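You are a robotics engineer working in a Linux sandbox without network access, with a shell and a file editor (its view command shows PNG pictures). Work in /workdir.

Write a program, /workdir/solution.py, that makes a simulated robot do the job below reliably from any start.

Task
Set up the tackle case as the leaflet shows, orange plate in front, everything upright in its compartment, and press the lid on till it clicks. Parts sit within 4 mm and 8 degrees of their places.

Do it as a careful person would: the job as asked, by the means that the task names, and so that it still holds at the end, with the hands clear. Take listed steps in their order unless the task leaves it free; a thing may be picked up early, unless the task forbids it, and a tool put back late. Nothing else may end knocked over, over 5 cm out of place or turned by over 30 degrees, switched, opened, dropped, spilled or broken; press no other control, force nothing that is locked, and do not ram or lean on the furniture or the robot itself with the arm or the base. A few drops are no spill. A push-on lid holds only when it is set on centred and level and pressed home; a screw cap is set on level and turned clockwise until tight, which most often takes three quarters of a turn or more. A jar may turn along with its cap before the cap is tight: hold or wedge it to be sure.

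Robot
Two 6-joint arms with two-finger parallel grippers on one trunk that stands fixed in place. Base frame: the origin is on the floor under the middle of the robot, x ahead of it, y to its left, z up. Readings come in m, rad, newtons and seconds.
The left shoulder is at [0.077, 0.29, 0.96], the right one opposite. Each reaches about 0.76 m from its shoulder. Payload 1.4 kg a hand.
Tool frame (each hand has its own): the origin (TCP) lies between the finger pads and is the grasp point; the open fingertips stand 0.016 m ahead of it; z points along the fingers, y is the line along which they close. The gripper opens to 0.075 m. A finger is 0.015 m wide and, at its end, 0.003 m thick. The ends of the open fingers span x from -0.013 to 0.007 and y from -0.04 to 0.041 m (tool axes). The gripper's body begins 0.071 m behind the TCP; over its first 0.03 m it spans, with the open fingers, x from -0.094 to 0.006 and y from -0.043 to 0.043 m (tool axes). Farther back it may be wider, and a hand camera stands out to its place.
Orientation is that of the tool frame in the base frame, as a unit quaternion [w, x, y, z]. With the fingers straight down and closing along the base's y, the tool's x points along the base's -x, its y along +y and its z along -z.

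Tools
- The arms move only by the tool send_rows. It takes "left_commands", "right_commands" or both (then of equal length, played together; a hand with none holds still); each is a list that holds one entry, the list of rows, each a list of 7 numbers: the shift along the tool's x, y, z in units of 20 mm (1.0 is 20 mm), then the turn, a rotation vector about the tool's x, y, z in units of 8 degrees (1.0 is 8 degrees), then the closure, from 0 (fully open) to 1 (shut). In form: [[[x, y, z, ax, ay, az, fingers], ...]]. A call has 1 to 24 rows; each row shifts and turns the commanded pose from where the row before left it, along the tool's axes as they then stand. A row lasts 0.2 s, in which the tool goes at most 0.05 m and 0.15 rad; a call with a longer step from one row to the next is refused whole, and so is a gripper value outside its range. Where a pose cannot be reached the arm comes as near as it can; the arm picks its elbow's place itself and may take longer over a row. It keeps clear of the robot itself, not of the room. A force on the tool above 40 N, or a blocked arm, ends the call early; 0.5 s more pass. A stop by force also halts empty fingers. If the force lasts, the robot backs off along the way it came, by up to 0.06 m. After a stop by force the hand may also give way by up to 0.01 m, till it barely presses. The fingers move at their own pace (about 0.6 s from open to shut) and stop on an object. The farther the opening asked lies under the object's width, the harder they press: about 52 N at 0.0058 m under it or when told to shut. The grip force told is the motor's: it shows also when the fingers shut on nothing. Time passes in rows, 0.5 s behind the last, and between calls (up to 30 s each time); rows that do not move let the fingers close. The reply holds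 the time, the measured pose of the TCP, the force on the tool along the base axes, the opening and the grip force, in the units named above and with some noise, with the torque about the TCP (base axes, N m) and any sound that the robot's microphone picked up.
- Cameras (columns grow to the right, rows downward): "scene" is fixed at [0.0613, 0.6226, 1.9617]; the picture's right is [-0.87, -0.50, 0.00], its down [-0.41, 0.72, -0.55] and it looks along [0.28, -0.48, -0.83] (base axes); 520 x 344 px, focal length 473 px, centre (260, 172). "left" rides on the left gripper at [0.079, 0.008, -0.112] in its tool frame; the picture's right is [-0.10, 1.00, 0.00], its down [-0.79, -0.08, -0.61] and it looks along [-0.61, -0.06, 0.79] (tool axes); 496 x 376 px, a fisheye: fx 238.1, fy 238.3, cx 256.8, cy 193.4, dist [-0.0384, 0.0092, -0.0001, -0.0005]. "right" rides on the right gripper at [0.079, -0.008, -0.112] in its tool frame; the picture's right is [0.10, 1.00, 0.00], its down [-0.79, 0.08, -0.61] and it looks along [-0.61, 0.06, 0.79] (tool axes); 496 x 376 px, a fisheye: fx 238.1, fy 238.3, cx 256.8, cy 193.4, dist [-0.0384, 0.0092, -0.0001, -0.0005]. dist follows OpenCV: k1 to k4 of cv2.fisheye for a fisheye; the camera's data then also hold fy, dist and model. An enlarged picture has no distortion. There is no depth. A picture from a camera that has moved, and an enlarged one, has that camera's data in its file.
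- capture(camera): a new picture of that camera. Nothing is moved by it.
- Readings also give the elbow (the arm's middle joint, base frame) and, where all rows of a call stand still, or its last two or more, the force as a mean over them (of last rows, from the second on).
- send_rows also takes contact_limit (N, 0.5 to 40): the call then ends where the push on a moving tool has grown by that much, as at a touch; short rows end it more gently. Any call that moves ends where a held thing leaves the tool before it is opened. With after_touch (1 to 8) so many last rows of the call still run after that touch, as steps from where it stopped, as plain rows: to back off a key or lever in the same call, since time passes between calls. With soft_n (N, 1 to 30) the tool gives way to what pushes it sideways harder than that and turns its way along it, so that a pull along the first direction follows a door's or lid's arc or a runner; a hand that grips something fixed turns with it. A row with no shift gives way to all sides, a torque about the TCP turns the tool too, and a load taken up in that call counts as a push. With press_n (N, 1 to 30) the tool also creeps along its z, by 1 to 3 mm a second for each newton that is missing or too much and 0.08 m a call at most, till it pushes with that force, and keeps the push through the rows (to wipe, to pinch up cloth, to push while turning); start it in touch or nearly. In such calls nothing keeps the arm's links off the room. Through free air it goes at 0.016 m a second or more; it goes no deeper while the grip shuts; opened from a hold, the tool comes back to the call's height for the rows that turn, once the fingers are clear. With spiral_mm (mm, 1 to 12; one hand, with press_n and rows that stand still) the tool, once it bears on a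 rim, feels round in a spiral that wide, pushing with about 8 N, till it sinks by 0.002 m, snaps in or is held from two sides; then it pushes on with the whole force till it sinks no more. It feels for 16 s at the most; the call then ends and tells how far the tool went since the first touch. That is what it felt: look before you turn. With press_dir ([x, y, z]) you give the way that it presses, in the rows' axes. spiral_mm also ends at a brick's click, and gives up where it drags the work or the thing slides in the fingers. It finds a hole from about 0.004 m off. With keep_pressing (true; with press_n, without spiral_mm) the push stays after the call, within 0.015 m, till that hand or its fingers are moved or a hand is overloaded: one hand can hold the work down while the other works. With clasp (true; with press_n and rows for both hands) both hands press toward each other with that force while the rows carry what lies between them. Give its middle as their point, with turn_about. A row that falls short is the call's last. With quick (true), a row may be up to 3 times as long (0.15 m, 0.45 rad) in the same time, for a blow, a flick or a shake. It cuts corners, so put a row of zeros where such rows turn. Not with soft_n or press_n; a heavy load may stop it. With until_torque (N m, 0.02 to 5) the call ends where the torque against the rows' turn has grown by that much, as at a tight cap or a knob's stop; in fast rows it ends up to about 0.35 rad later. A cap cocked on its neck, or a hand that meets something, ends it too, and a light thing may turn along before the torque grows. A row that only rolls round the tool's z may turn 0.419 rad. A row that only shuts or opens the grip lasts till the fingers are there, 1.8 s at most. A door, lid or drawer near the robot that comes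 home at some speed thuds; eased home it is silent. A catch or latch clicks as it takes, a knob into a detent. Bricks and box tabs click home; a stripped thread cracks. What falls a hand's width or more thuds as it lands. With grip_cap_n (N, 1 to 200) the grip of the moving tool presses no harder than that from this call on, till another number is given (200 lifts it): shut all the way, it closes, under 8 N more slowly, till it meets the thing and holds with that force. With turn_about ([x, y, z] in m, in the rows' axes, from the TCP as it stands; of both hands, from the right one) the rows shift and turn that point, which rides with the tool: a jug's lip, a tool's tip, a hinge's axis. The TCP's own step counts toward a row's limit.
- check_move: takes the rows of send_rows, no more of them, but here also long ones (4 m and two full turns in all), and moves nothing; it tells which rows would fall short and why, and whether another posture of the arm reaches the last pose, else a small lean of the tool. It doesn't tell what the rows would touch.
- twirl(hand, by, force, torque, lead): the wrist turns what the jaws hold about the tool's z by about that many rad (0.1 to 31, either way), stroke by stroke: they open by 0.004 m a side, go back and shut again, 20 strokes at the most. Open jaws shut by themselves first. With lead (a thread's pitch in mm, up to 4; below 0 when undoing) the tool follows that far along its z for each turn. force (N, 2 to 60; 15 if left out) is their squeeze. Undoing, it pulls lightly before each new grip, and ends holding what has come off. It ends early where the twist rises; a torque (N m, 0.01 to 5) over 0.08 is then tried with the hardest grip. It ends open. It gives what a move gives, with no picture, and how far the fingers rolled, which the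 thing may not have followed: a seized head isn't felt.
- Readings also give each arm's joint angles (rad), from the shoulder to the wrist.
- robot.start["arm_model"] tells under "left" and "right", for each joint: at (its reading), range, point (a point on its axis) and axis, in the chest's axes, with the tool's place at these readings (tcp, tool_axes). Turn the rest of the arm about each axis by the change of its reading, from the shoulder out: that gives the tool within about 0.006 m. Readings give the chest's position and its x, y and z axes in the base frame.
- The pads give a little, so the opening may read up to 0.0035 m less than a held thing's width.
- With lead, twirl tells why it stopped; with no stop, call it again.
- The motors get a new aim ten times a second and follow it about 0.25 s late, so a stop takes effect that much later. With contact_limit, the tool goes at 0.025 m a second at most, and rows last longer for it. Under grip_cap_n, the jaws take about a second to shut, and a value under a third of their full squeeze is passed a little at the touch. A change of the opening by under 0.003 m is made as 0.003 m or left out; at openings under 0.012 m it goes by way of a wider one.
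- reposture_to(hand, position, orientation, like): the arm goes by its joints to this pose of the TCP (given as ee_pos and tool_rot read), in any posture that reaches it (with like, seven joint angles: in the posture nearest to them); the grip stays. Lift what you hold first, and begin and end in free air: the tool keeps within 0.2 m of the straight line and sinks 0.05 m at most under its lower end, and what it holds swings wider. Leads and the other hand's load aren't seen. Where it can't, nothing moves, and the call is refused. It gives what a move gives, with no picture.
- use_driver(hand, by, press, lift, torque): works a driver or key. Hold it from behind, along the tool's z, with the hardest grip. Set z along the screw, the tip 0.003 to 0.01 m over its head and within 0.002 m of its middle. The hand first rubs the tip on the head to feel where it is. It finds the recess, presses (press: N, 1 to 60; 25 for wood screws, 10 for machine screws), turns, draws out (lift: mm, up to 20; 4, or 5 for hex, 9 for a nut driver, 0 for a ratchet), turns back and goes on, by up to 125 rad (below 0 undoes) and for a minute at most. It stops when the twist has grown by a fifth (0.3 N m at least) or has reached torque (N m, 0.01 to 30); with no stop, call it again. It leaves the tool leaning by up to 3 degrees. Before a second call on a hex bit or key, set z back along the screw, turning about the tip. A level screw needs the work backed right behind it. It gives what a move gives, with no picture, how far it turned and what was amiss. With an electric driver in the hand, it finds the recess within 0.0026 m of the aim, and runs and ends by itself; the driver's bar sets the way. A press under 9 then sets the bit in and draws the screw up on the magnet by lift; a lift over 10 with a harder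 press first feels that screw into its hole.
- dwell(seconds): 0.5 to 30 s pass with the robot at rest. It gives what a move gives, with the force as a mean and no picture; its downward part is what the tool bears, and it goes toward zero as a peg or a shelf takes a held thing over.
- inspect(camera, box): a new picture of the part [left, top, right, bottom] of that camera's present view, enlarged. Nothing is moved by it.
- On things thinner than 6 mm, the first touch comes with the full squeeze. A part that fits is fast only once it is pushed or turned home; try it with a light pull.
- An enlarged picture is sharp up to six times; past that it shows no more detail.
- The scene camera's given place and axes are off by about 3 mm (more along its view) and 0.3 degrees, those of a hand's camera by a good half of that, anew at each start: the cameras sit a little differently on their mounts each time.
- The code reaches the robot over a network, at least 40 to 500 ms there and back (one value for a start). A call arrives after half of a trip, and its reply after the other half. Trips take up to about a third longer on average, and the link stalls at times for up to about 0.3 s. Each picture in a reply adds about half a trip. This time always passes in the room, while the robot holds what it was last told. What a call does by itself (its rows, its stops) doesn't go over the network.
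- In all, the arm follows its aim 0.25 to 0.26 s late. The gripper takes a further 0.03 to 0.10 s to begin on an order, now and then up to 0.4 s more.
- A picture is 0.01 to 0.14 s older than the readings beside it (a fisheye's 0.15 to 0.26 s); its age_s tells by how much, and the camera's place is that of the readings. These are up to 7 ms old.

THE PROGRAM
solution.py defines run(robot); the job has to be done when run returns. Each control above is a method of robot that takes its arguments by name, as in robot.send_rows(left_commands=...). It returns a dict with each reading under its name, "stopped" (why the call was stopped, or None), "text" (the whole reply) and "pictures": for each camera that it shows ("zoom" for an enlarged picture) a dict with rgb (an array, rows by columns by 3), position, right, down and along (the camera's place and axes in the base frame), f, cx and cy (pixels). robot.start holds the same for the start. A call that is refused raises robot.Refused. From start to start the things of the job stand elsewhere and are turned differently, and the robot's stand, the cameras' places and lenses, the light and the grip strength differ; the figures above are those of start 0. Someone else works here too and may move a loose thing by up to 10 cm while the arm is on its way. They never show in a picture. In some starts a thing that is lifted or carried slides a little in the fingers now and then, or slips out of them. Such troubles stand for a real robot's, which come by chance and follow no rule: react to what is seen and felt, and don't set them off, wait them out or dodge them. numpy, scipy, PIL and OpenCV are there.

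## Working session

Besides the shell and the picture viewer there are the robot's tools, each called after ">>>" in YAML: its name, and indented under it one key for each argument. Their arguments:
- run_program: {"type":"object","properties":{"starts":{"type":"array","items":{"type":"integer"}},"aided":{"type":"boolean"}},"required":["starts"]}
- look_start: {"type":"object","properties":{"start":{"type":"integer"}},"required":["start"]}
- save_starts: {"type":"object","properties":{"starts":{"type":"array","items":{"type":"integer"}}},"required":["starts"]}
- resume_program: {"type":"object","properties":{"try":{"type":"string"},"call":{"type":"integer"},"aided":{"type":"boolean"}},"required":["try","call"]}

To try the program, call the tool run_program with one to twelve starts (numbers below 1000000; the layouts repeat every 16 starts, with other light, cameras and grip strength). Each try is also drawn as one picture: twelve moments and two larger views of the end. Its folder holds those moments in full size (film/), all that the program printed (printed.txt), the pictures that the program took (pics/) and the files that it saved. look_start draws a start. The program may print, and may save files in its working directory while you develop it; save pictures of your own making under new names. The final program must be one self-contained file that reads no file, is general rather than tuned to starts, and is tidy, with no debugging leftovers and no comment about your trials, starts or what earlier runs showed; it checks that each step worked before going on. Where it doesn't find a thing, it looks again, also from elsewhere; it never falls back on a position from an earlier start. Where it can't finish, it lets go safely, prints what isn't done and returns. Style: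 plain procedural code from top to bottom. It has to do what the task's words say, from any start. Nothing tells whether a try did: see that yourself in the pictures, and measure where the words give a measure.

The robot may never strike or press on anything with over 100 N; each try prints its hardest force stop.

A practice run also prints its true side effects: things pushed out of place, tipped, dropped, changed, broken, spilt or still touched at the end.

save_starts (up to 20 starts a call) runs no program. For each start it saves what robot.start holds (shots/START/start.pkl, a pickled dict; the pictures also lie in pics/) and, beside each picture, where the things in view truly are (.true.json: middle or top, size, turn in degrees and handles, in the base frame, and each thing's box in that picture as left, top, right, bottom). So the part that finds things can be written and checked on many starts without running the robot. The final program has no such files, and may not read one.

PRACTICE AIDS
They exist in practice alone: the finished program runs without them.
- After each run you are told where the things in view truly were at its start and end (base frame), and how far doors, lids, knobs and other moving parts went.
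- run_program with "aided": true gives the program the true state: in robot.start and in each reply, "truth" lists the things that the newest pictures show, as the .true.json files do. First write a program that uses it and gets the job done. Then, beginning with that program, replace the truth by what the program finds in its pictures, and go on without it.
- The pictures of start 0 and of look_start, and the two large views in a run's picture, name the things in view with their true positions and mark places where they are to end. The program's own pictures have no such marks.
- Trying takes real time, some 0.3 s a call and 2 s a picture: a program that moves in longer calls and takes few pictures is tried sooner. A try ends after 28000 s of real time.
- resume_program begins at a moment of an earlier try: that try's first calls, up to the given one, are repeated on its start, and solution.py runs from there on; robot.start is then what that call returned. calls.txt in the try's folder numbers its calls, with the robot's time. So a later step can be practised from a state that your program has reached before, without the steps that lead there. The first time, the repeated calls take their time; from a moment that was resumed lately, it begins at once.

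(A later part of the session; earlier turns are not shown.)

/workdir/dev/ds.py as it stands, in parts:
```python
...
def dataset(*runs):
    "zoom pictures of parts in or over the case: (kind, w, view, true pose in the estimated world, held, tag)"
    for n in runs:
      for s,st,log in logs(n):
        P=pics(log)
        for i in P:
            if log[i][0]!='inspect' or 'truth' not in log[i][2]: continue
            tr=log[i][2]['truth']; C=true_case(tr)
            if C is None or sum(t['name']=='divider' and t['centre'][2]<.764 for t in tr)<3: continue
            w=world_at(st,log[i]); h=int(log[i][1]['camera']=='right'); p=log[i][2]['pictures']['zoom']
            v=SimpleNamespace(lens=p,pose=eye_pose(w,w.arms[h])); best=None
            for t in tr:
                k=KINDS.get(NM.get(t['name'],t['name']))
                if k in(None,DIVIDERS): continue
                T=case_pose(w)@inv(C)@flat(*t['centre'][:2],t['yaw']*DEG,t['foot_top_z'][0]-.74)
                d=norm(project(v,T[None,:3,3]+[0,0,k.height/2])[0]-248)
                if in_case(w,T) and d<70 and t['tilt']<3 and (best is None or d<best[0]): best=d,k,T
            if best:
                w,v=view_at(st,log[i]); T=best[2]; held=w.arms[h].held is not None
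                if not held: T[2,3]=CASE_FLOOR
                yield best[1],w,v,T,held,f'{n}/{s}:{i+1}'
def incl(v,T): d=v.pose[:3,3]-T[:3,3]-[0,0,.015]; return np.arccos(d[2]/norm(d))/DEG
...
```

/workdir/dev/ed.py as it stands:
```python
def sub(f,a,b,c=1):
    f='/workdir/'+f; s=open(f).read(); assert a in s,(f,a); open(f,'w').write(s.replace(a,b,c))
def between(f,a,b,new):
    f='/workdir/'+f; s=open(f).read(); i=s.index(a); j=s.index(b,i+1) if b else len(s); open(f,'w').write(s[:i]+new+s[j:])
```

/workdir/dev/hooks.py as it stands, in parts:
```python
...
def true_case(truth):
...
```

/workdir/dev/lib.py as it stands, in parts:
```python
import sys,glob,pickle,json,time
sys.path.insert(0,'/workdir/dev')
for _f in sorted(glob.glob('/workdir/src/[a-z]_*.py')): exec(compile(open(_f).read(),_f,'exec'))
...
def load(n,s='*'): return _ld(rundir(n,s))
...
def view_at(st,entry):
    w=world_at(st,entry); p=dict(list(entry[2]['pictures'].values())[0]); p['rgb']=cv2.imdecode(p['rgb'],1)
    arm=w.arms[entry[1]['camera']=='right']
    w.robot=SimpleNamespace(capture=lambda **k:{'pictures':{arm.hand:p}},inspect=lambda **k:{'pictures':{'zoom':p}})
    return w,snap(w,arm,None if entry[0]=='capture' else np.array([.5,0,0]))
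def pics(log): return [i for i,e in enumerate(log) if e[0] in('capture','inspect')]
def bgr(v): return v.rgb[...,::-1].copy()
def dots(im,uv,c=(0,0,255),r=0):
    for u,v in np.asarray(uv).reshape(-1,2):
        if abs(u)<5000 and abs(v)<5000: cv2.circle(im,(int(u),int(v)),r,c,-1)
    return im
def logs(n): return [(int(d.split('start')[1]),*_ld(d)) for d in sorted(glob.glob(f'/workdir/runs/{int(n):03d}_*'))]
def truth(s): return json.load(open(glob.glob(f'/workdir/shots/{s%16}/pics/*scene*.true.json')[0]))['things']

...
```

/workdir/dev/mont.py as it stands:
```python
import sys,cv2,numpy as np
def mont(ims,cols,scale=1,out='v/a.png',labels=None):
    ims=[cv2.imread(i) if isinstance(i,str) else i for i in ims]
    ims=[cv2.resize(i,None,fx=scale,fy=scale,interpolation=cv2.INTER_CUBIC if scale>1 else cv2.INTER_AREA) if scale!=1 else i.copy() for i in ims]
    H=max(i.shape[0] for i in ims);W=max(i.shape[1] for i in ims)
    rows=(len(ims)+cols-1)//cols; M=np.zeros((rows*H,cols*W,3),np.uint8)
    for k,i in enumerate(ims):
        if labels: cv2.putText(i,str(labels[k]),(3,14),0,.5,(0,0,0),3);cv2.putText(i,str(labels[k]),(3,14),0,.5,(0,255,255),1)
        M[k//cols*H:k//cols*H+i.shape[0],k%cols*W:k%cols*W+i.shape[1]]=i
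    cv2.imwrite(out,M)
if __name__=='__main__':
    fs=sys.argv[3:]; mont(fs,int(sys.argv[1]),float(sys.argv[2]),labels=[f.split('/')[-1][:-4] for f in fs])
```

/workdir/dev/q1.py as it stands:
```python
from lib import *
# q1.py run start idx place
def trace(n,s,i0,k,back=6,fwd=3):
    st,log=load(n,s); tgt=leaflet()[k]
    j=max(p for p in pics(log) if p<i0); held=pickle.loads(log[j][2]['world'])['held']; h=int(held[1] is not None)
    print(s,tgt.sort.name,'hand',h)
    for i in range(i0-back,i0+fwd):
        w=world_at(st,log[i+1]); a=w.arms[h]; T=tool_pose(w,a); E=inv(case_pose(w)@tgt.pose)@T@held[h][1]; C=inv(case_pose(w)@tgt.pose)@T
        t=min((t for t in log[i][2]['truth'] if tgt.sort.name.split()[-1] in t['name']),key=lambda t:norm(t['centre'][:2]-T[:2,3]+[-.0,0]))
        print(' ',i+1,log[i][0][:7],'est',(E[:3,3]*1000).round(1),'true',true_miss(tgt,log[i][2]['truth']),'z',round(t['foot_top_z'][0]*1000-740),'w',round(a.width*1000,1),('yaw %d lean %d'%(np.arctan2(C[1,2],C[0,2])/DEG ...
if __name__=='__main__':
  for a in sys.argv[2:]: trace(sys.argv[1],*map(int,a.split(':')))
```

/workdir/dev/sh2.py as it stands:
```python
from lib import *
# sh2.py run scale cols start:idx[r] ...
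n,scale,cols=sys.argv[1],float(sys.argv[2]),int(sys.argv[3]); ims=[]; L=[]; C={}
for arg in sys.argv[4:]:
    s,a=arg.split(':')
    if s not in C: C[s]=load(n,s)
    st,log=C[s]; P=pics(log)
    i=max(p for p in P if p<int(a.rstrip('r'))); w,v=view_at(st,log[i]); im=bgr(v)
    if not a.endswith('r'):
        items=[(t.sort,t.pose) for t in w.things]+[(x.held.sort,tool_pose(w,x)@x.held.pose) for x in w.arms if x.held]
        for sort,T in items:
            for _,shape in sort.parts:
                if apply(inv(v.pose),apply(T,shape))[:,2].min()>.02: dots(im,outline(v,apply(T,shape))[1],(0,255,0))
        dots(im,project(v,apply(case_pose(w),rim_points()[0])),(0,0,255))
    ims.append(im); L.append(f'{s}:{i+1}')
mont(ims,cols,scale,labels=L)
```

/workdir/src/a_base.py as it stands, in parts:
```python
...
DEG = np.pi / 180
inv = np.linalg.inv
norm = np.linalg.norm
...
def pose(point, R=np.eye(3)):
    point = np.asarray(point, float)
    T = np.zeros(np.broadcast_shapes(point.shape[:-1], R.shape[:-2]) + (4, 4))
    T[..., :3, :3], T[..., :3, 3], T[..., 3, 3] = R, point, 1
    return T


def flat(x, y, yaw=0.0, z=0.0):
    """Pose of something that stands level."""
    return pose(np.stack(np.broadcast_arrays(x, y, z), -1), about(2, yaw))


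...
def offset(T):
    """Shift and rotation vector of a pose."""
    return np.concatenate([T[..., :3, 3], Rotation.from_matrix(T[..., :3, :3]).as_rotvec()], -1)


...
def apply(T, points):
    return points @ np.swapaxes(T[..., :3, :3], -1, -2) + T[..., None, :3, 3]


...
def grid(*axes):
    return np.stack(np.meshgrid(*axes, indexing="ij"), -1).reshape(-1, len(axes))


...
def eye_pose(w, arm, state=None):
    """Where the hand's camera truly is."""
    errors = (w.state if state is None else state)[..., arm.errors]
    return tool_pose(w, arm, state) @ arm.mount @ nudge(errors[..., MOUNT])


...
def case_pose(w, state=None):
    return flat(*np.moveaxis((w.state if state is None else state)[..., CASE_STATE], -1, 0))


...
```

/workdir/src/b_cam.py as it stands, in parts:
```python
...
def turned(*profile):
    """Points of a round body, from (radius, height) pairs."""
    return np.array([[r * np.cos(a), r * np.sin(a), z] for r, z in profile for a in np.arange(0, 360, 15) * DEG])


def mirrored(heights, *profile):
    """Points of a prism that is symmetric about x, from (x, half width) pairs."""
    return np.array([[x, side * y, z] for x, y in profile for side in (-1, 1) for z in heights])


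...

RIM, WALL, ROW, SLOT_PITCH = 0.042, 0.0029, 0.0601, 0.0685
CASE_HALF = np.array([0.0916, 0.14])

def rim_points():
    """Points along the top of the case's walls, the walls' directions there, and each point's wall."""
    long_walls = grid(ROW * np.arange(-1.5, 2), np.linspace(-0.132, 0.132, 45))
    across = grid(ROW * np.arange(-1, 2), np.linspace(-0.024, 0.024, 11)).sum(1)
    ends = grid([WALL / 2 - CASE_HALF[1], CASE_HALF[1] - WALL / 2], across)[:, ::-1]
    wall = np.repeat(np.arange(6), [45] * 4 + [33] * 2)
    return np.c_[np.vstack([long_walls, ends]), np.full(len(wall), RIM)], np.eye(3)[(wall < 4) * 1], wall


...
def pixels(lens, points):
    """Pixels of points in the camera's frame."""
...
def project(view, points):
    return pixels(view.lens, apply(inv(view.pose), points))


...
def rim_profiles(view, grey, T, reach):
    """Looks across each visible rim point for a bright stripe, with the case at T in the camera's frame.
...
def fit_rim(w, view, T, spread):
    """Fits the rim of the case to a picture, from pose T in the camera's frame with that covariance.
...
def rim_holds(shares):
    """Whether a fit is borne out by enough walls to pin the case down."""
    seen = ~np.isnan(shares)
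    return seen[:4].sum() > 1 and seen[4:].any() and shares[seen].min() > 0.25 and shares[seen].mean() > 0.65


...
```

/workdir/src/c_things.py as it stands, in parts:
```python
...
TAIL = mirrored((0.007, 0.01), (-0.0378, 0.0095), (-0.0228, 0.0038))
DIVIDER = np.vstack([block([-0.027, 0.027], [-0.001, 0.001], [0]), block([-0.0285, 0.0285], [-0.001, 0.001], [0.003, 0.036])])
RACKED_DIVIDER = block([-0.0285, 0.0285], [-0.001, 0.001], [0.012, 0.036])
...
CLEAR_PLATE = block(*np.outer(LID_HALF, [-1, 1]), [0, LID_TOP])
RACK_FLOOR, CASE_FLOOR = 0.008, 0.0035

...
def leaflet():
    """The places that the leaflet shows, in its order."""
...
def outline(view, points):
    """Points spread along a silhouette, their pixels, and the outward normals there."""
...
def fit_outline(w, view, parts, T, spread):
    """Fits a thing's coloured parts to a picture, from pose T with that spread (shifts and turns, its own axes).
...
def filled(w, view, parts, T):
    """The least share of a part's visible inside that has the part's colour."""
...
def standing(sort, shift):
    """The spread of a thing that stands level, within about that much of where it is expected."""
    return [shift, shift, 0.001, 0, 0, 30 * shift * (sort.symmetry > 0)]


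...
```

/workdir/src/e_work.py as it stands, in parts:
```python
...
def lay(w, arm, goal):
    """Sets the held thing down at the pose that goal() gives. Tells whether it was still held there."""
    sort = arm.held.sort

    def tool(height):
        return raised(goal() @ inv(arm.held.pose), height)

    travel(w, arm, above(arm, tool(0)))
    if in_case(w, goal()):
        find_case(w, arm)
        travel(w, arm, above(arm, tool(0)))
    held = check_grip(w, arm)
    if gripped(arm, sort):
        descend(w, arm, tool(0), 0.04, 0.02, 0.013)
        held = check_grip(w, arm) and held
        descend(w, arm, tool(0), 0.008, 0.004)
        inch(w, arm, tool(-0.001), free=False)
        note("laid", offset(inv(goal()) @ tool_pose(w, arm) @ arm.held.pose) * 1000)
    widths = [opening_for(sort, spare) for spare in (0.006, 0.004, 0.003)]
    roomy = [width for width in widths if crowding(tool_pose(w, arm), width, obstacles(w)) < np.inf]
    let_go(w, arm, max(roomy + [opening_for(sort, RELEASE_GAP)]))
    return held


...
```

```bash
cd /workdir; cat > dev/t.py <<'E'
from lib import *
print({tuple(truth(s)[0]['size']) for s in range(16)},{tuple(truth(s)[1]['size']) for s in range(16)})
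for n,s in((30,0),(30,2),(30,3),(30,8)):
    st,log=load(n,s); X=[]
    for e in log[400::25]:
        tr=e[2]['truth']; C=true_case(tr)
        if C is None: continue
        D=np.array([t['centre'] for t in tr if t['name']=='divider' and t['centre'][2]<.764])
        if len(D)==6:
            L=apply(inv(C),D)[:,:2]; P=np.array([p.pose[:2,3] for p in leaflet()[:6]]); X.append((L[norm(P[:,None]-L,axis=2).argmin(1)]-P).T)
    print((np.mean(X,0)*1000).round(1).tolist())
# wall residuals
R=[]
for s,st,log in logs(30):
  for i in pics(log):
    if log[i][0]!='capture' or i<20 or i%3: continue
    w,v=view_at(st,log[i]); T,inf,sh=fit_rim(w,v,inv(v.pose)@case_pose(w),np.diag([.003]*3+[.01]*3)**2)
    if np.isnan(sh).any() or sh.min()<.5: continue
    grey=cv2.GaussianBlur(np.log(v.rgb[...,1:].mean(2,dtype=np.float32)+10),(0,0),.6)
    steps,rise,fall,J,wall=rim_profiles(v,grey,T,2.5); S=rise+fall; miss=steps[S.argmax(1)]; ok=(S.max(1)>.1)&(np.abs(miss)<2)
    sx=J[:,0]*np.array([-1.5,-.5,.5,1.5,0,0])[wall]; A=np.c_[J,sx,J[:,0]*np.array([0,-1,1,0,0,0])[wall]][ok]; x=np.linalg.lstsq(A,miss[ok],rcond=None)[0]; R.append([*x[6:]*1000,norm(T[:3,3])])
R=np.array(R); print(len(R),np.median(R,0),R.std(0))
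E
python3 dev/t.py
```

```text
{(0.28, 0.189, 0.042)} {(0.002, 0.057, 0.036)}
[[1.0, 0.2, 0.3, -0.7, -0.2, -1.1], [0.0, 0.1, 0.0, -0.1, 0.3, -0.2]]
[[0.8, 0.3, 0.4, -0.5, -0.8, -0.5], [-0.0, 0.3, -0.3, 0.4, -0.2, 0.0]]
[[1.4, 0.3, -0.2, -0.6, -0.8, -0.2], [0.3, -0.2, -0.2, 0.3, -0.2, 0.2]]
[[0.8, 0.1, -0.4, -0.2, -0.4, -0.3], [0.4, -0.2, -0.2, 0.1, -0.2, 0.0]]
76 [ 0.15  -0.137  0.357] [1.002 0.143 0.107]
```

```bash
cd /workdir; cat > dev/t.py <<'E'
from lib import *
st,log=load(30,3); ims=[]
for i in (582,):
    i=max(p for p in pics(log) if p<i and log[p][0]=='capture'); w,v=view_at(st,log[i]); T,inf,sh=fit_rim(w,v,inv(v.pose)@case_pose(w),np.diag([.003]*3+[.01]*3)**2); print(sh)
    xs=np.arange(.105,-.105,-.00025); ys=np.arange(.155,-.155,-.00025); P=grid(xs,ys,[RIM]).reshape(len(xs),len(ys),3)
    uv=(pixels(v.lens,apply(T,P))-.5).astype(np.float32); im=cv2.remap(bgr(v),uv[...,0],uv[...,1],cv2.INTER_CUBIC)
    R=rim_points()[0]; dots(im,np.c_[(.155-R[:,1])*4000+.5,(.105-R[:,0])*4000+.5],(0,0,255),1)
    for y in(-.0685,0,.0685): 
        for x in(-.085,-.036,-.024,.024,.036,.085): dots(im,[[(.155-y)*4000,(.105-x)*4000]],(255,0,0),2)
cv2.imwrite('v/a.png',im)
E
python3 dev/t.py
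```

```text
[1.    1.    0.978 1.    1.    1.   ]
```

View /workdir/v/a.png

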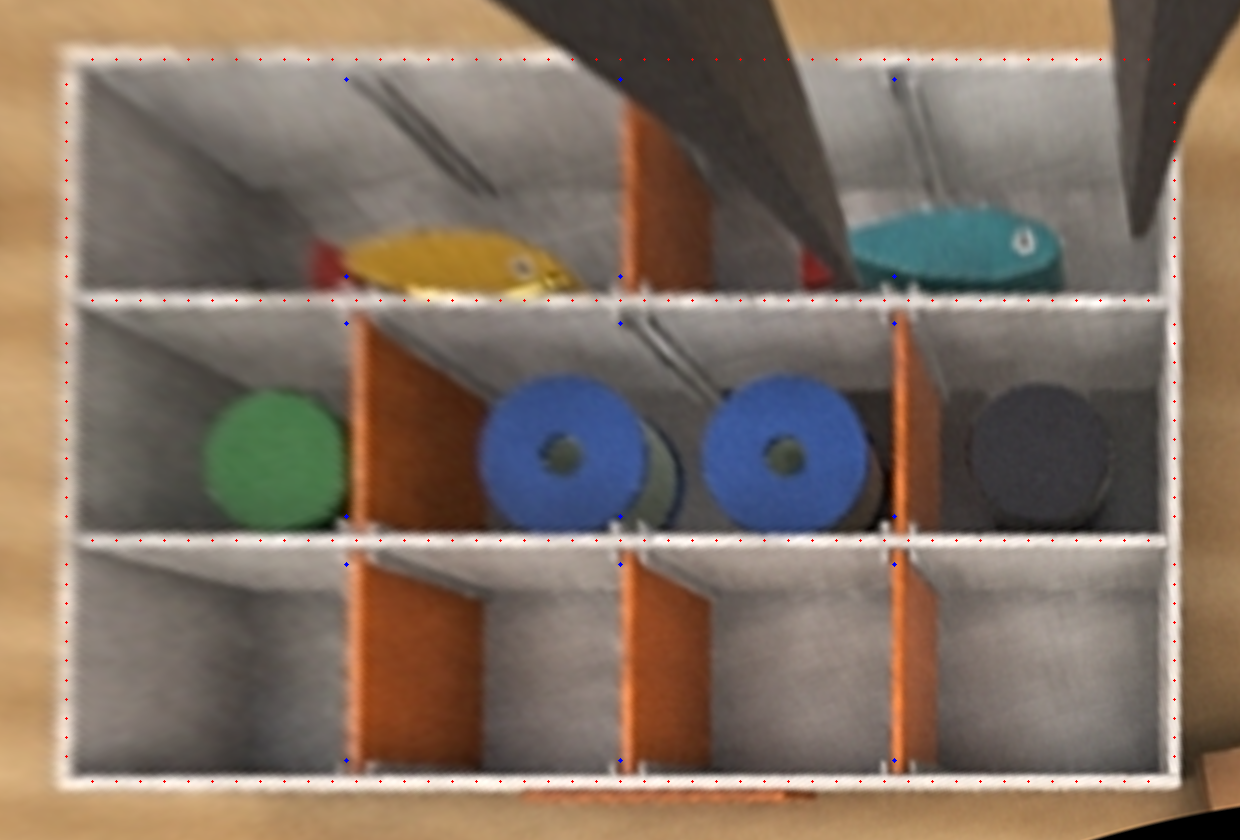

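```bash
cd /workdir; cat > dev/t.py <<'E'
from lib import *
import pickle
D=[]
for s,st,log in logs(30):
  for i in pics(log):
    if log[i][0]!='capture' or i<20: continue
    w,v=view_at(st,log[i]); T=inv(v.pose)@case_pose(w)
    if norm(T[:3,3])>.45: continue
    T,inf,sh=fit_rim(w,v,T,np.diag([.002]*3+[.005]*3)**2)
    if np.isnan(sh).any() or sh.min()<.5: continue
    grey=cv2.GaussianBlur(np.log(v.rgb[...,1:].mean(2,dtype=np.float32)+10),(0,0),.6)
    steps,rise,fall,J,wall=rim_profiles(v,grey,T,2.5); S=rise+fall; k=np.clip(S.argmax(1),1,len(steps)-2)
    l,t,r=np.take_along_axis(S,k[:,None]+[-1,0,1],1).T; miss=steps[k]+np.clip((l-r)/np.minimum(l-2*t+r,-1e-9),-2,2)/8; ok=(t>.1)&(np.abs(miss)<1.5)
    C=inv(T); D.append((J[ok],wall[ok],miss[ok],np.arctan2(C[1,2],C[0,2])/DEG,C[:3,3]))
pickle.dump(D,open('/tmp/rim.pkl','wb'))
E
python3 dev/t.py; cat > dev/t2.py <<'E'
import pickle,numpy as np
np.set_printoptions(precision=2,suppress=True)
D=pickle.load(open('/tmp/rim.pkl','rb'))
def fit(D,cols):
    A=0;b=0;RR=[]
    for J,wall,miss,az,p in D:
        X=np.stack([J[:,a]*np.array(c)[wall] for a,c in cols],1); P=np.eye(len(J))-J@np.linalg.pinv(J); RR.append((P@X,P@miss))
    X=np.vstack([r[0] for r in RR]); y=np.concatenate([r[1] for r in RR]); x=np.linalg.lstsq(X,y,rcond=None)[0]; return x*1000,round(y.std(),3),round((y-X@x).std(),3),len(D)
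row=(0,[-1.5,-.5,.5,1.5,0,0]); inner=(0,[0,-1,1,0,0,0]); low=(2,[0,1,1,0,0,0]); ish=(0,[0,1,1,0,0,0]); endz=(2,[0,0,0,0,1,1])
for name,sel in(('all',lambda a:True),('front',lambda a:abs(a)<25),('diag',lambda a:25<abs(a)<60),('side',lambda a:abs(a)>60)):
    S=[d for d in D if sel(d[3])]; print(name,fit(S,[row]),fit(S,[row,inner,low,endz]),fit(S,[row,inner,low,endz,ish]))
E
python3 dev/t2.py
```

```text
all (array([0.19]), np.float64(0.268), np.float64(0.265), 229) (array([ 0.87, -0.05, -0.95,  0.3 ]), np.float64(0.268), np.float64(0.204), 229) (array([ 0.88, -0.05, -0.92,  0.33, -0.04]), np.float64(0.268), np.float64(0.203), 229)
front (array([0.08]), np.float64(0.278), np.float64(0.277), 117) (array([ 0.78, -0.03, -0.98,  0.05]), np.float64(0.278), np.float64(0.191), 117) (array([ 0.7 ,  0.  , -1.09, -0.08,  0.14]), np.float64(0.278), np.float64(0.191), 117)
diag (array([0.52]), np.float64(0.237), np.float64(0.204), 53) (array([ 1.19, -0.01, -0.9 ,  1.32]), np.float64(0.237), np.float64(0.163), 53) (array([ 1.19, -0.  , -0.94,  1.32,  0.03]), np.float64(0.237), np.float64(0.163), 53)
side (array([0.09]), np.float64(0.275), np.float64(0.275), 59) (array([ 0.17, -0.17, -0.63, -0.39]), np.float64(0.275), np.float64(0.247), 59) (array([ 0.15, -0.15, -0.69, -0.41, -0.09]), np.float64(0.275), np.float64(0.246), 59)
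```

```bash
cd /workdir
python3 - <<'E'
import sys; sys.path.insert(0,'/workdir/dev')
from ed import *
sub('src/b_cam.py','0.042, 0.0029, 0.0601, 0.0685','0.042, 0.003, 0.061, 0.0685')
sub('src/b_cam.py','np.array([0.0916, 0.14])','np.array([0.093, 0.14])')
sub('src/b_cam.py','np.full(len(wall), RIM)]','RIM - 0.001 * np.isin(wall, (1, 2))]')
sub('src/c_things.py','0.008, 0.0035','0.008, 0.004')
sub('dev/ds.py','''            v=SimpleNamespace(lens=p''','''            j=max(k for k in P if k<i and log[k][0]=='capture' and log[k][1]['camera']==log[i][1]['camera'])
            if i-j>3: continue
            w0,v0=view_at(st,log[j]); F,_,sh=fit_rim(w0,v0,inv(v0.pose)@case_pose(w),np.diag([.002]*3+[.015]*3)**2)
            if not rim_holds(sh): continue
            fix=case_pose(w)@inv(v0.pose@F)
            v=SimpleNamespace(lens=p''')
sub('dev/ds.py','T=best[2]; held','T=best[2]; v.pose=fix@v.pose; held')
E
sed -i 's/np.diag(\[.002\]\*3+\[.005\]\*3)/np.diag([.002]*3+[.015]*3)/' dev/t.py; python3 dev/t.py; python3 dev/t2.py; time python3 dev/fs.py pot spool bobber weight lure
```

```text
all (array([-0.12]), np.float64(0.205), np.float64(0.203), 250) (array([ 0.02, -0.05,  0.03,  0.39]), np.float64(0.205), np.float64(0.202), 250) (array([ 0.03, -0.05,  0.05,  0.41, -0.03]), np.float64(0.205), np.float64(0.202), 250)
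front (array([-0.13]), np.float64(0.194), np.float64(0.191), 130) (array([-0.06, -0.03,  0.  ,  0.15]), np.float64(0.194), np.float64(0.19), 130) (array([-0.18,  0.  , -0.13, -0.04,  0.19]), np.float64(0.194), np.float64(0.19), 130)
diag (array([-0.03]), np.float64(0.167), np.float64(0.166), 57) (array([ 0.28, -0.  ,  0.11,  1.2 ]), np.float64(0.167), np.float64(0.164), 57) (array([0.27, 0.01, 0.04, 1.21, 0.05]), np.float64(0.167), np.float64(0.164), 57)
side (array([-0.41]), np.float64(0.255), np.float64(0.25), 63) (array([-0.54, -0.16,  0.27, -0.18]), np.float64(0.255), np.float64(0.245), 63) (array([-0.58, -0.14,  0.2 , -0.22, -0.11]), np.float64(0.255), np.float64(0.244), 63)
pot 18 [18.27, 0.17, 19.26, 16.08, 19.33, 22.51, 17.73, 23.89] dz 1.64 med|r| 0.072 pose rms [0.607 0.697 0.645 0.024] mean [-0.029  0.166  0.023 -0.003]
spool 18 [22.84, 17.12, 22.87, 18.43, 22.29, 19.01] dz 1.24 med|r| 0.055 pose rms [0.874 0.495 0.617 0.033] mean [ 0.016  0.177  0.017 -0.004]
bobber 12 [13.52, 13.95, 12.48, 23.79, 6.69, 29.08] dz 1.09 med|r| 0.04 pose rms [0.674 0.707 0.481 0.025] mean [-0.448  0.007  0.023  0.014]
weight 4 [11.76, 0.02, 12.96, 3.01, 12.66, 8.0, 11.28, 14.96, 7.69, 21.01, 3.88, 24.89] dz 0.7 med|r| 0.07 pose rms [0.236 0.573 0.238 0.025] mean [ 0.321 -0.581  0.044 -0.   ]
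lure 28 [1.65, 14.73, -22.62, 3.63, -2.79, 9.52, 18.9, 10.49, 34.54, 5.51, 37.86, 1.4, 6.8, 10.14, -37.81, 9.52, -22.98, 3.37] dz -0.18 med|r| 0.058 pose rms [0.514 0.726 0.449 0.285] mean [-0.031  0.265 -0.002 -0.023]
real	0m25.834s
user	0m38.073s
sys	0m0.661s
```

```bash
cd /workdir; cat > dev/t.py <<'E'
from ds import *
ims=[];L=[]
for k,w,v,T,held,tag in dataset(30):
    if tag not in('30/0:472','30/0:475','30/3:628','30/2:651','30/3:658','30/2:610'): continue
    im=bgr(v); P,al,wall=rim_points()
    for s in(-1,1): dots(im,project(v,apply(case_pose(w),P+s*.0015*al[:,[1,0,2]])),(0,0,255),1)
    for p in w.places[:6]:
        for y in(-.001,.001): dots(im,project(v,apply(case_pose(w)@p.pose,grid(np.linspace(-.028,.028,15),[y],[.036]))),(0,255,0),1)
    for _,sh in k.parts: dots(im,outline(v,apply(T,sh))[1],(255,0,0),1)
    ims.append(im); L.append(tag)
mont(ims,3,.95,labels=L)
E
python3 dev/t.py
```

```text
(no output)
```

View /workdir/v/a.png

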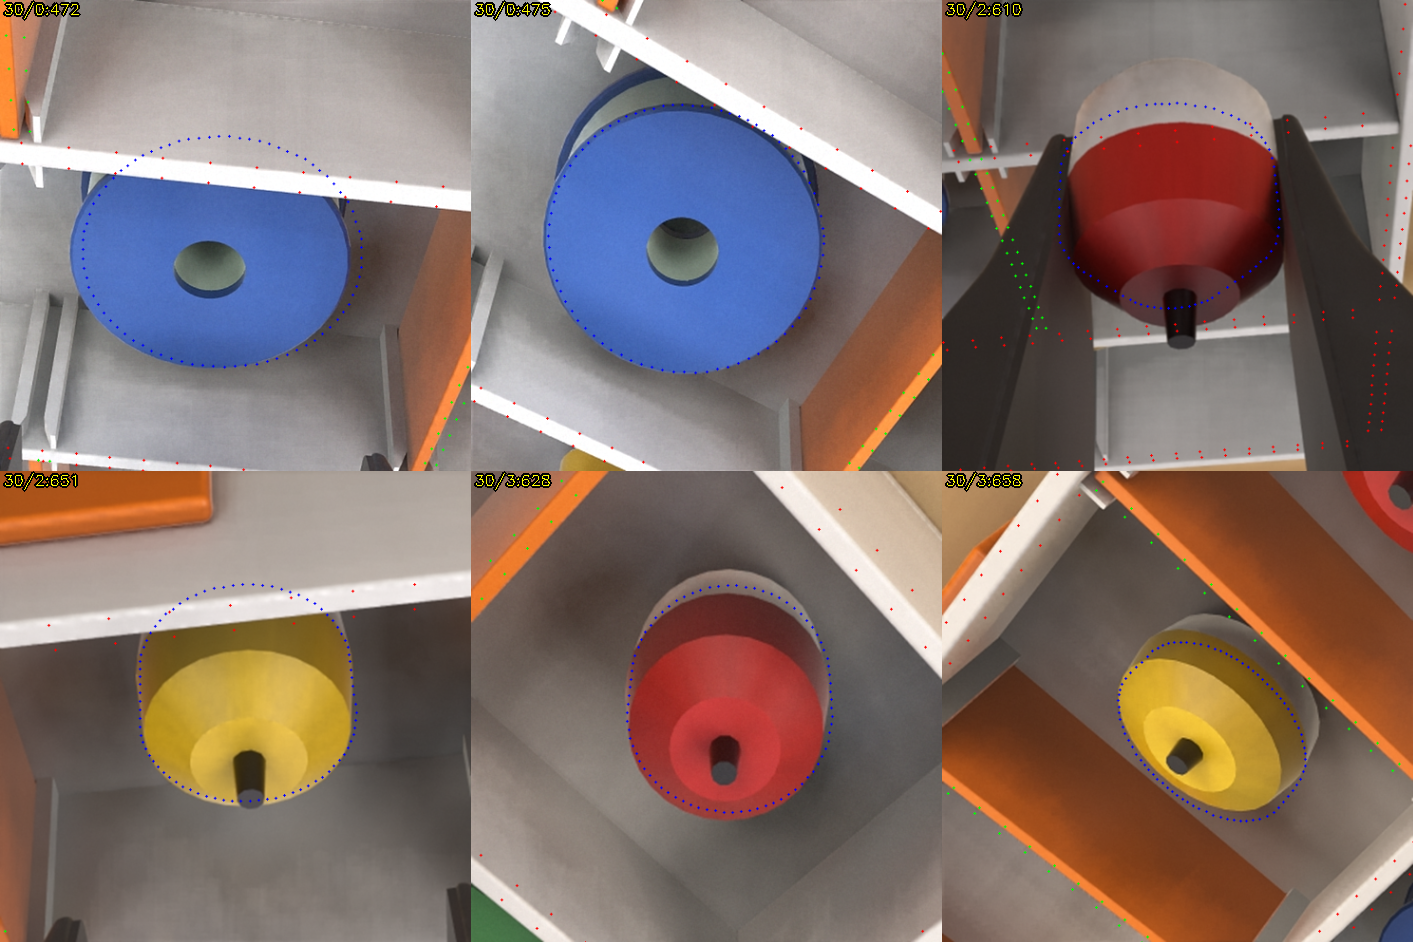

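```bash
cd /workdir; python3 - <<'E'
import sys; sys.path.insert(0,'/workdir/dev')
from ed import *
sub('dev/ds.py','fix=case_pose(w)@inv(v0.pose@F)','fix=case_pose(w)@inv(v0.pose@F)@eye_pose(w,w.arms[h],w0.state)@inv(eye_pose(w,w.arms[h]))')
E
python3 dev/t.py; python3 dev/fs.py pot spool bobber weight lure
```

```text
pot 18 [18.39, 0.14, 19.25, 16.04, 19.47, 22.47, 17.9, 23.89] dz 1.28 med|r| 0.066 pose rms [0.336 0.517 0.34  0.03 ] mean [-0.004  0.218  0.018  0.002]
spool 18 [22.89, 17.16, 22.92, 18.53, 22.41, 19.0] dz 0.99 med|r| 0.051 pose rms [0.41  0.3   0.297 0.029] mean [-0.074  0.18   0.014  0.004]
bobber 12 [13.57, 13.89, 12.53, 23.74, 6.63, 29.05] dz 0.74 med|r| 0.041 pose rms [0.27  0.317 0.306 0.031] mean [-0.285 -0.09   0.015  0.01 ]
weight 4 [11.83, 0.04, 13.01, 3.0, 12.68, 8.01, 11.26, 14.96, 7.52, 21.01, 4.06, 24.55] dz 0.68 med|r| 0.063 pose rms [0.83  0.126 0.344 0.021] mean [ 0.141 -0.504  0.043 -0.002]
lure 28 [1.78, 14.71, -22.77, 3.67, -2.94, 9.56, 18.78, 10.54, 34.46, 5.58, 37.77, 1.5, 6.8, 10.19, -37.99, 9.51, -23.0, 3.32] dz -0.02 med|r| 0.052 pose rms [0.352 0.564 0.317 0.319] mean [-0.041  0.284 -0.    -0.001]
```

View /workdir/v/a.png

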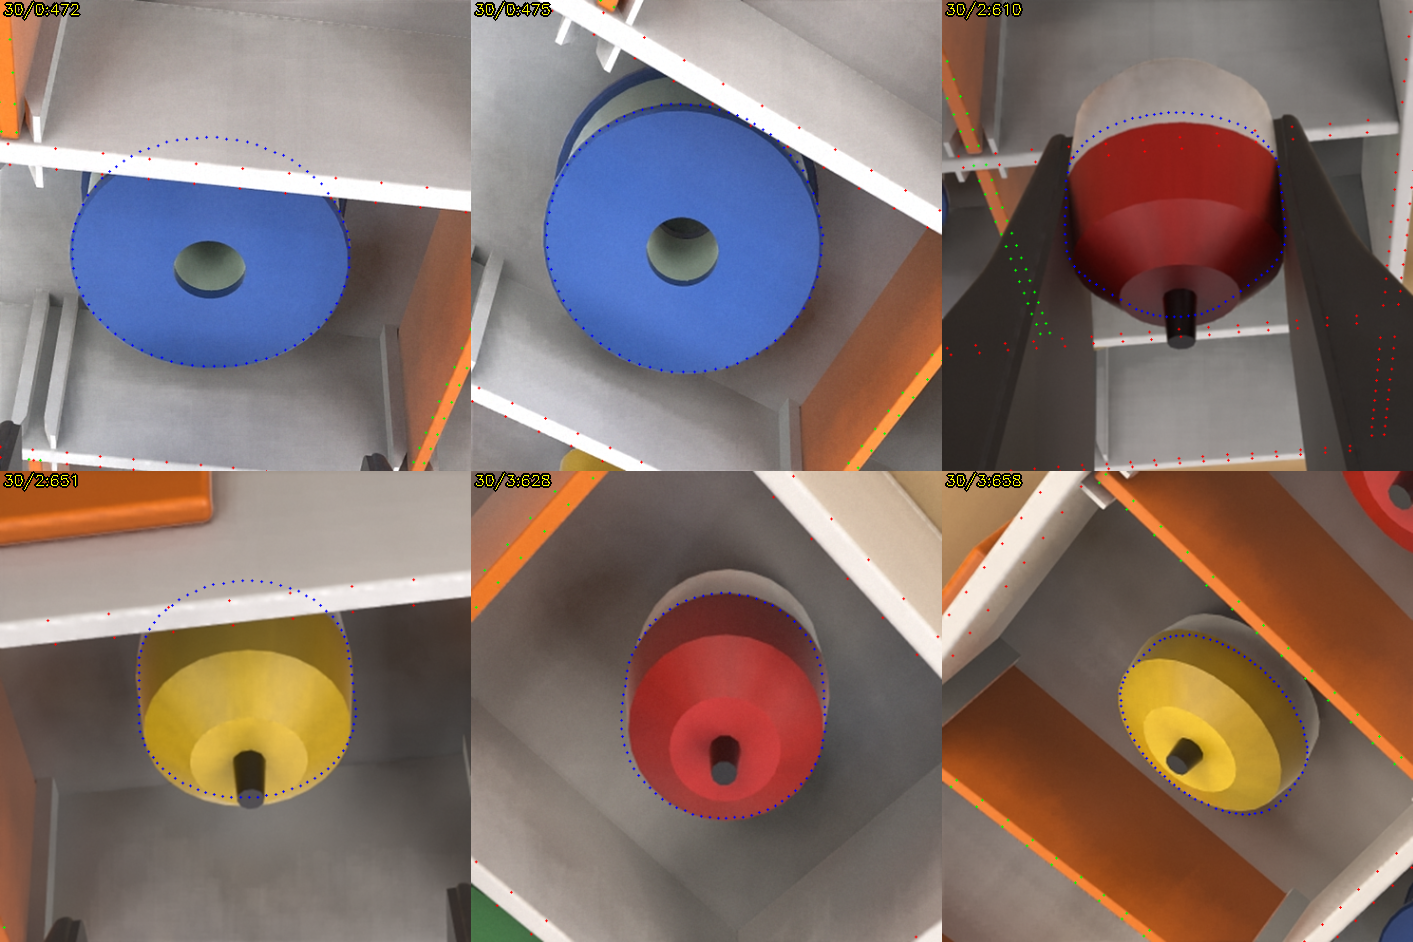

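```bash
cd /workdir; python3 - <<'E'
import sys; sys.path.insert(0,'/workdir/dev')
from ed import *
sub('src/b_cam.py','RIM - 0.001 * np.isin(wall, (1, 2))]','RIM - 0.0008 - 0.001 * np.isin(wall, (1, 2))]')
between('src/c_things.py','POT = ','DIVIDER = np','''POT = turned((0.0184, 0), (0.0193, 0.016), (0.0195, 0.0226), (0.0179, 0.024))
SPOOL = turned((0.0229, 0.0172), (0.0229, 0.0185), (0.0224, 0.019))
BOBBER = turned((0.0135, 0.0139), (0.0125, 0.0237), (0.0066, 0.029))
WEIGHT = turned((0.0118, 0), (0.013, 0.003), (0.0127, 0.008), (0.0113, 0.015), (0.0075, 0.021), (0.004, 0.0246))
LURE = mirrored((0.0022, 0.0154), (-0.0228, 0.0036), (-0.003, 0.0096), (0.0188, 0.0105), (0.0345, 0.0056), (0.0378, 0.0015))
TAIL = mirrored((0.0074, 0.0108), (-0.038, 0.0095), (-0.023, 0.0033))
''')
E
python3 dev/fs.py lure pot; cat > dev/ev.py <<'E'
from ds import *
rng=np.random.default_rng(0); R={}
for k,w,v,T,held,tag in dataset(*sys.argv[1:]):
    for rep in range(2):
        S=T@flat(*rng.normal(size=2)*.002,rng.normal()*.04*(k.symmetry>0),rng.normal()*.0007)
        U,ag,iv=fit_outline(w,v,k.parts,S,[.003,.003,.0015,0,0,.08*(k.symmetry>0)] if held else standing(k,.003)); o=offset(inv(T)@U); f=filled(w,v,k.parts,U)
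        key=(k.name.split()[-1],('held low' if T[2,3]<.04 else 'held') if held else 'over' if incl(v,T)<32 else 'hover')
        R.setdefault(key,[]).append([norm(o[:2])*1000,o[2]*1000,abs(o[5])/DEG,ag,iv,f])
        if norm(o[:2])>.0022 and iv>.4: print('  ',tag,key,(o*1000)[:3].round(1),round(ag,2),round(iv,2),round(f,2))
for key in sorted(R): r=np.array(R[key]); print(key,len(r),'xy %.1f max %.1f z %.1f yaw %.1f'%(np.sqrt((r[:,0]**2).mean()),r[:,0].max(),r[:,1].mean(),r[:,2].max()),'agree/view/fill min',r[:,3:].min(0).round(2))
E
python3 dev/ev.py 30
```

```text
lure 28 [1.63, 14.57, -22.75, 3.67, -2.94, 9.56, 18.77, 10.54, 34.48, 5.56, 37.76, 1.52, 6.65, 10.02, -37.98, 9.52, -23.0, 3.32] dz -0.63 med|r| 0.052 pose rms [0.357 0.562 0.313 0.308] mean [-0.04   0.26  -0.006 -0.011]
pot 18 [18.39, 0.13, 19.23, 16.03, 19.47, 22.42, 17.86, 23.89] dz 0.54 med|r| 0.063 pose rms [0.341 0.516 0.341 0.026] mean [ 0.003  0.211  0.008 -0.002]
   30/0:415 ('lure', 'over') [0.1 3.6 0.5] 0.39 0.89 0.89
   30/2:577 ('pot', 'held') [1.1 2.  0.7] 1.0 0.64 0.98
   30/2:785 ('spool', 'held low') [-2.4  2.9 -1.4] 0.62 0.77 0.0
   30/3:372 ('lure', 'held') [5.5 2.8 1.1] 0.26 0.7 0.49
   30/3:458 ('lure', 'over') [ 0.6  2.6 -0.3] 0.41 0.89 0.91
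   30/3:683 ('weight', 'held') [-2.2  0.8  0.7] 0.49 0.72 0.78
   30/3:716 ('bobber', 'held low') [-3.9 -1.1  2.4] 0.56 0.41 0.0
('bobber', 'held') 8 xy 0.6 max 1.1 z 0.4 yaw 0.0 agree/view/fill min [0.91 0.56 0.89]
('bobber', 'held low') 2 xy 3.2 max 4.0 z 1.3 yaw 0.0 agree/view/fill min [0.5  0.32 0.  ]
('bobber', 'hover') 8 xy 0.9 max 1.7 z 0.2 yaw 0.0 agree/view/fill min [0.85 0.53 0.83]
('bobber', 'over') 8 xy 0.6 max 0.7 z 0.1 yaw 0.0 agree/view/fill min [0.95 1.   0.94]
('lure', 'held') 14 xy 2.0 max 6.2 z -0.9 yaw 2.6 agree/view/fill min [0.19 0.28 0.32]
('lure', 'hover') 22 xy 1.0 max 1.8 z -1.2 yaw 0.7 agree/view/fill min [0.86 0.59 0.21]
('lure', 'over') 20 xy 1.2 max 3.6 z -1.0 yaw 6.5 agree/view/fill min [0.39 0.74 0.88]
('pot', 'held') 12 xy 1.3 max 2.2 z 0.4 yaw 0.0 agree/view/fill min [0.98 0.62 0.83]
('pot', 'held low') 2 xy 2.8 max 3.3 z 0.8 yaw 0.0 agree/view/fill min [0.48 0.27 0.  ]
('pot', 'hover') 12 xy 0.6 max 1.0 z -0.0 yaw 0.0 agree/view/fill min [0.83 0.48 0.97]
('pot', 'over') 12 xy 0.6 max 0.9 z -0.1 yaw 0.0 agree/view/fill min [0.87 0.78 0.95]
('spool', 'held') 12 xy 0.8 max 1.1 z 0.5 yaw 0.0 agree/view/fill min [1.   0.64 0.81]
('spool', 'held low') 4 xy 2.5 max 3.8 z -0.8 yaw 0.0 agree/view/fill min [0.49 0.77 0.  ]
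('spool', 'hover') 12 xy 0.4 max 0.8 z -0.2 yaw 0.0 agree/view/fill min [0.94 0.6  0.79]
('spool', 'over') 12 xy 0.5 max 0.7 z 0.4 yaw 0.0 agree/view/fill min [0.88 0.79 0.84]
('weight', 'held') 4 xy 1.5 max 2.4 z 0.1 yaw 0.0 agree/view/fill min [0.49 0.6  0.78]
('weight', 'over') 4 xy 0.9 max 1.2 z -0.0 yaw 0.0 agree/view/fill min [0.94 1.   0.95]
```

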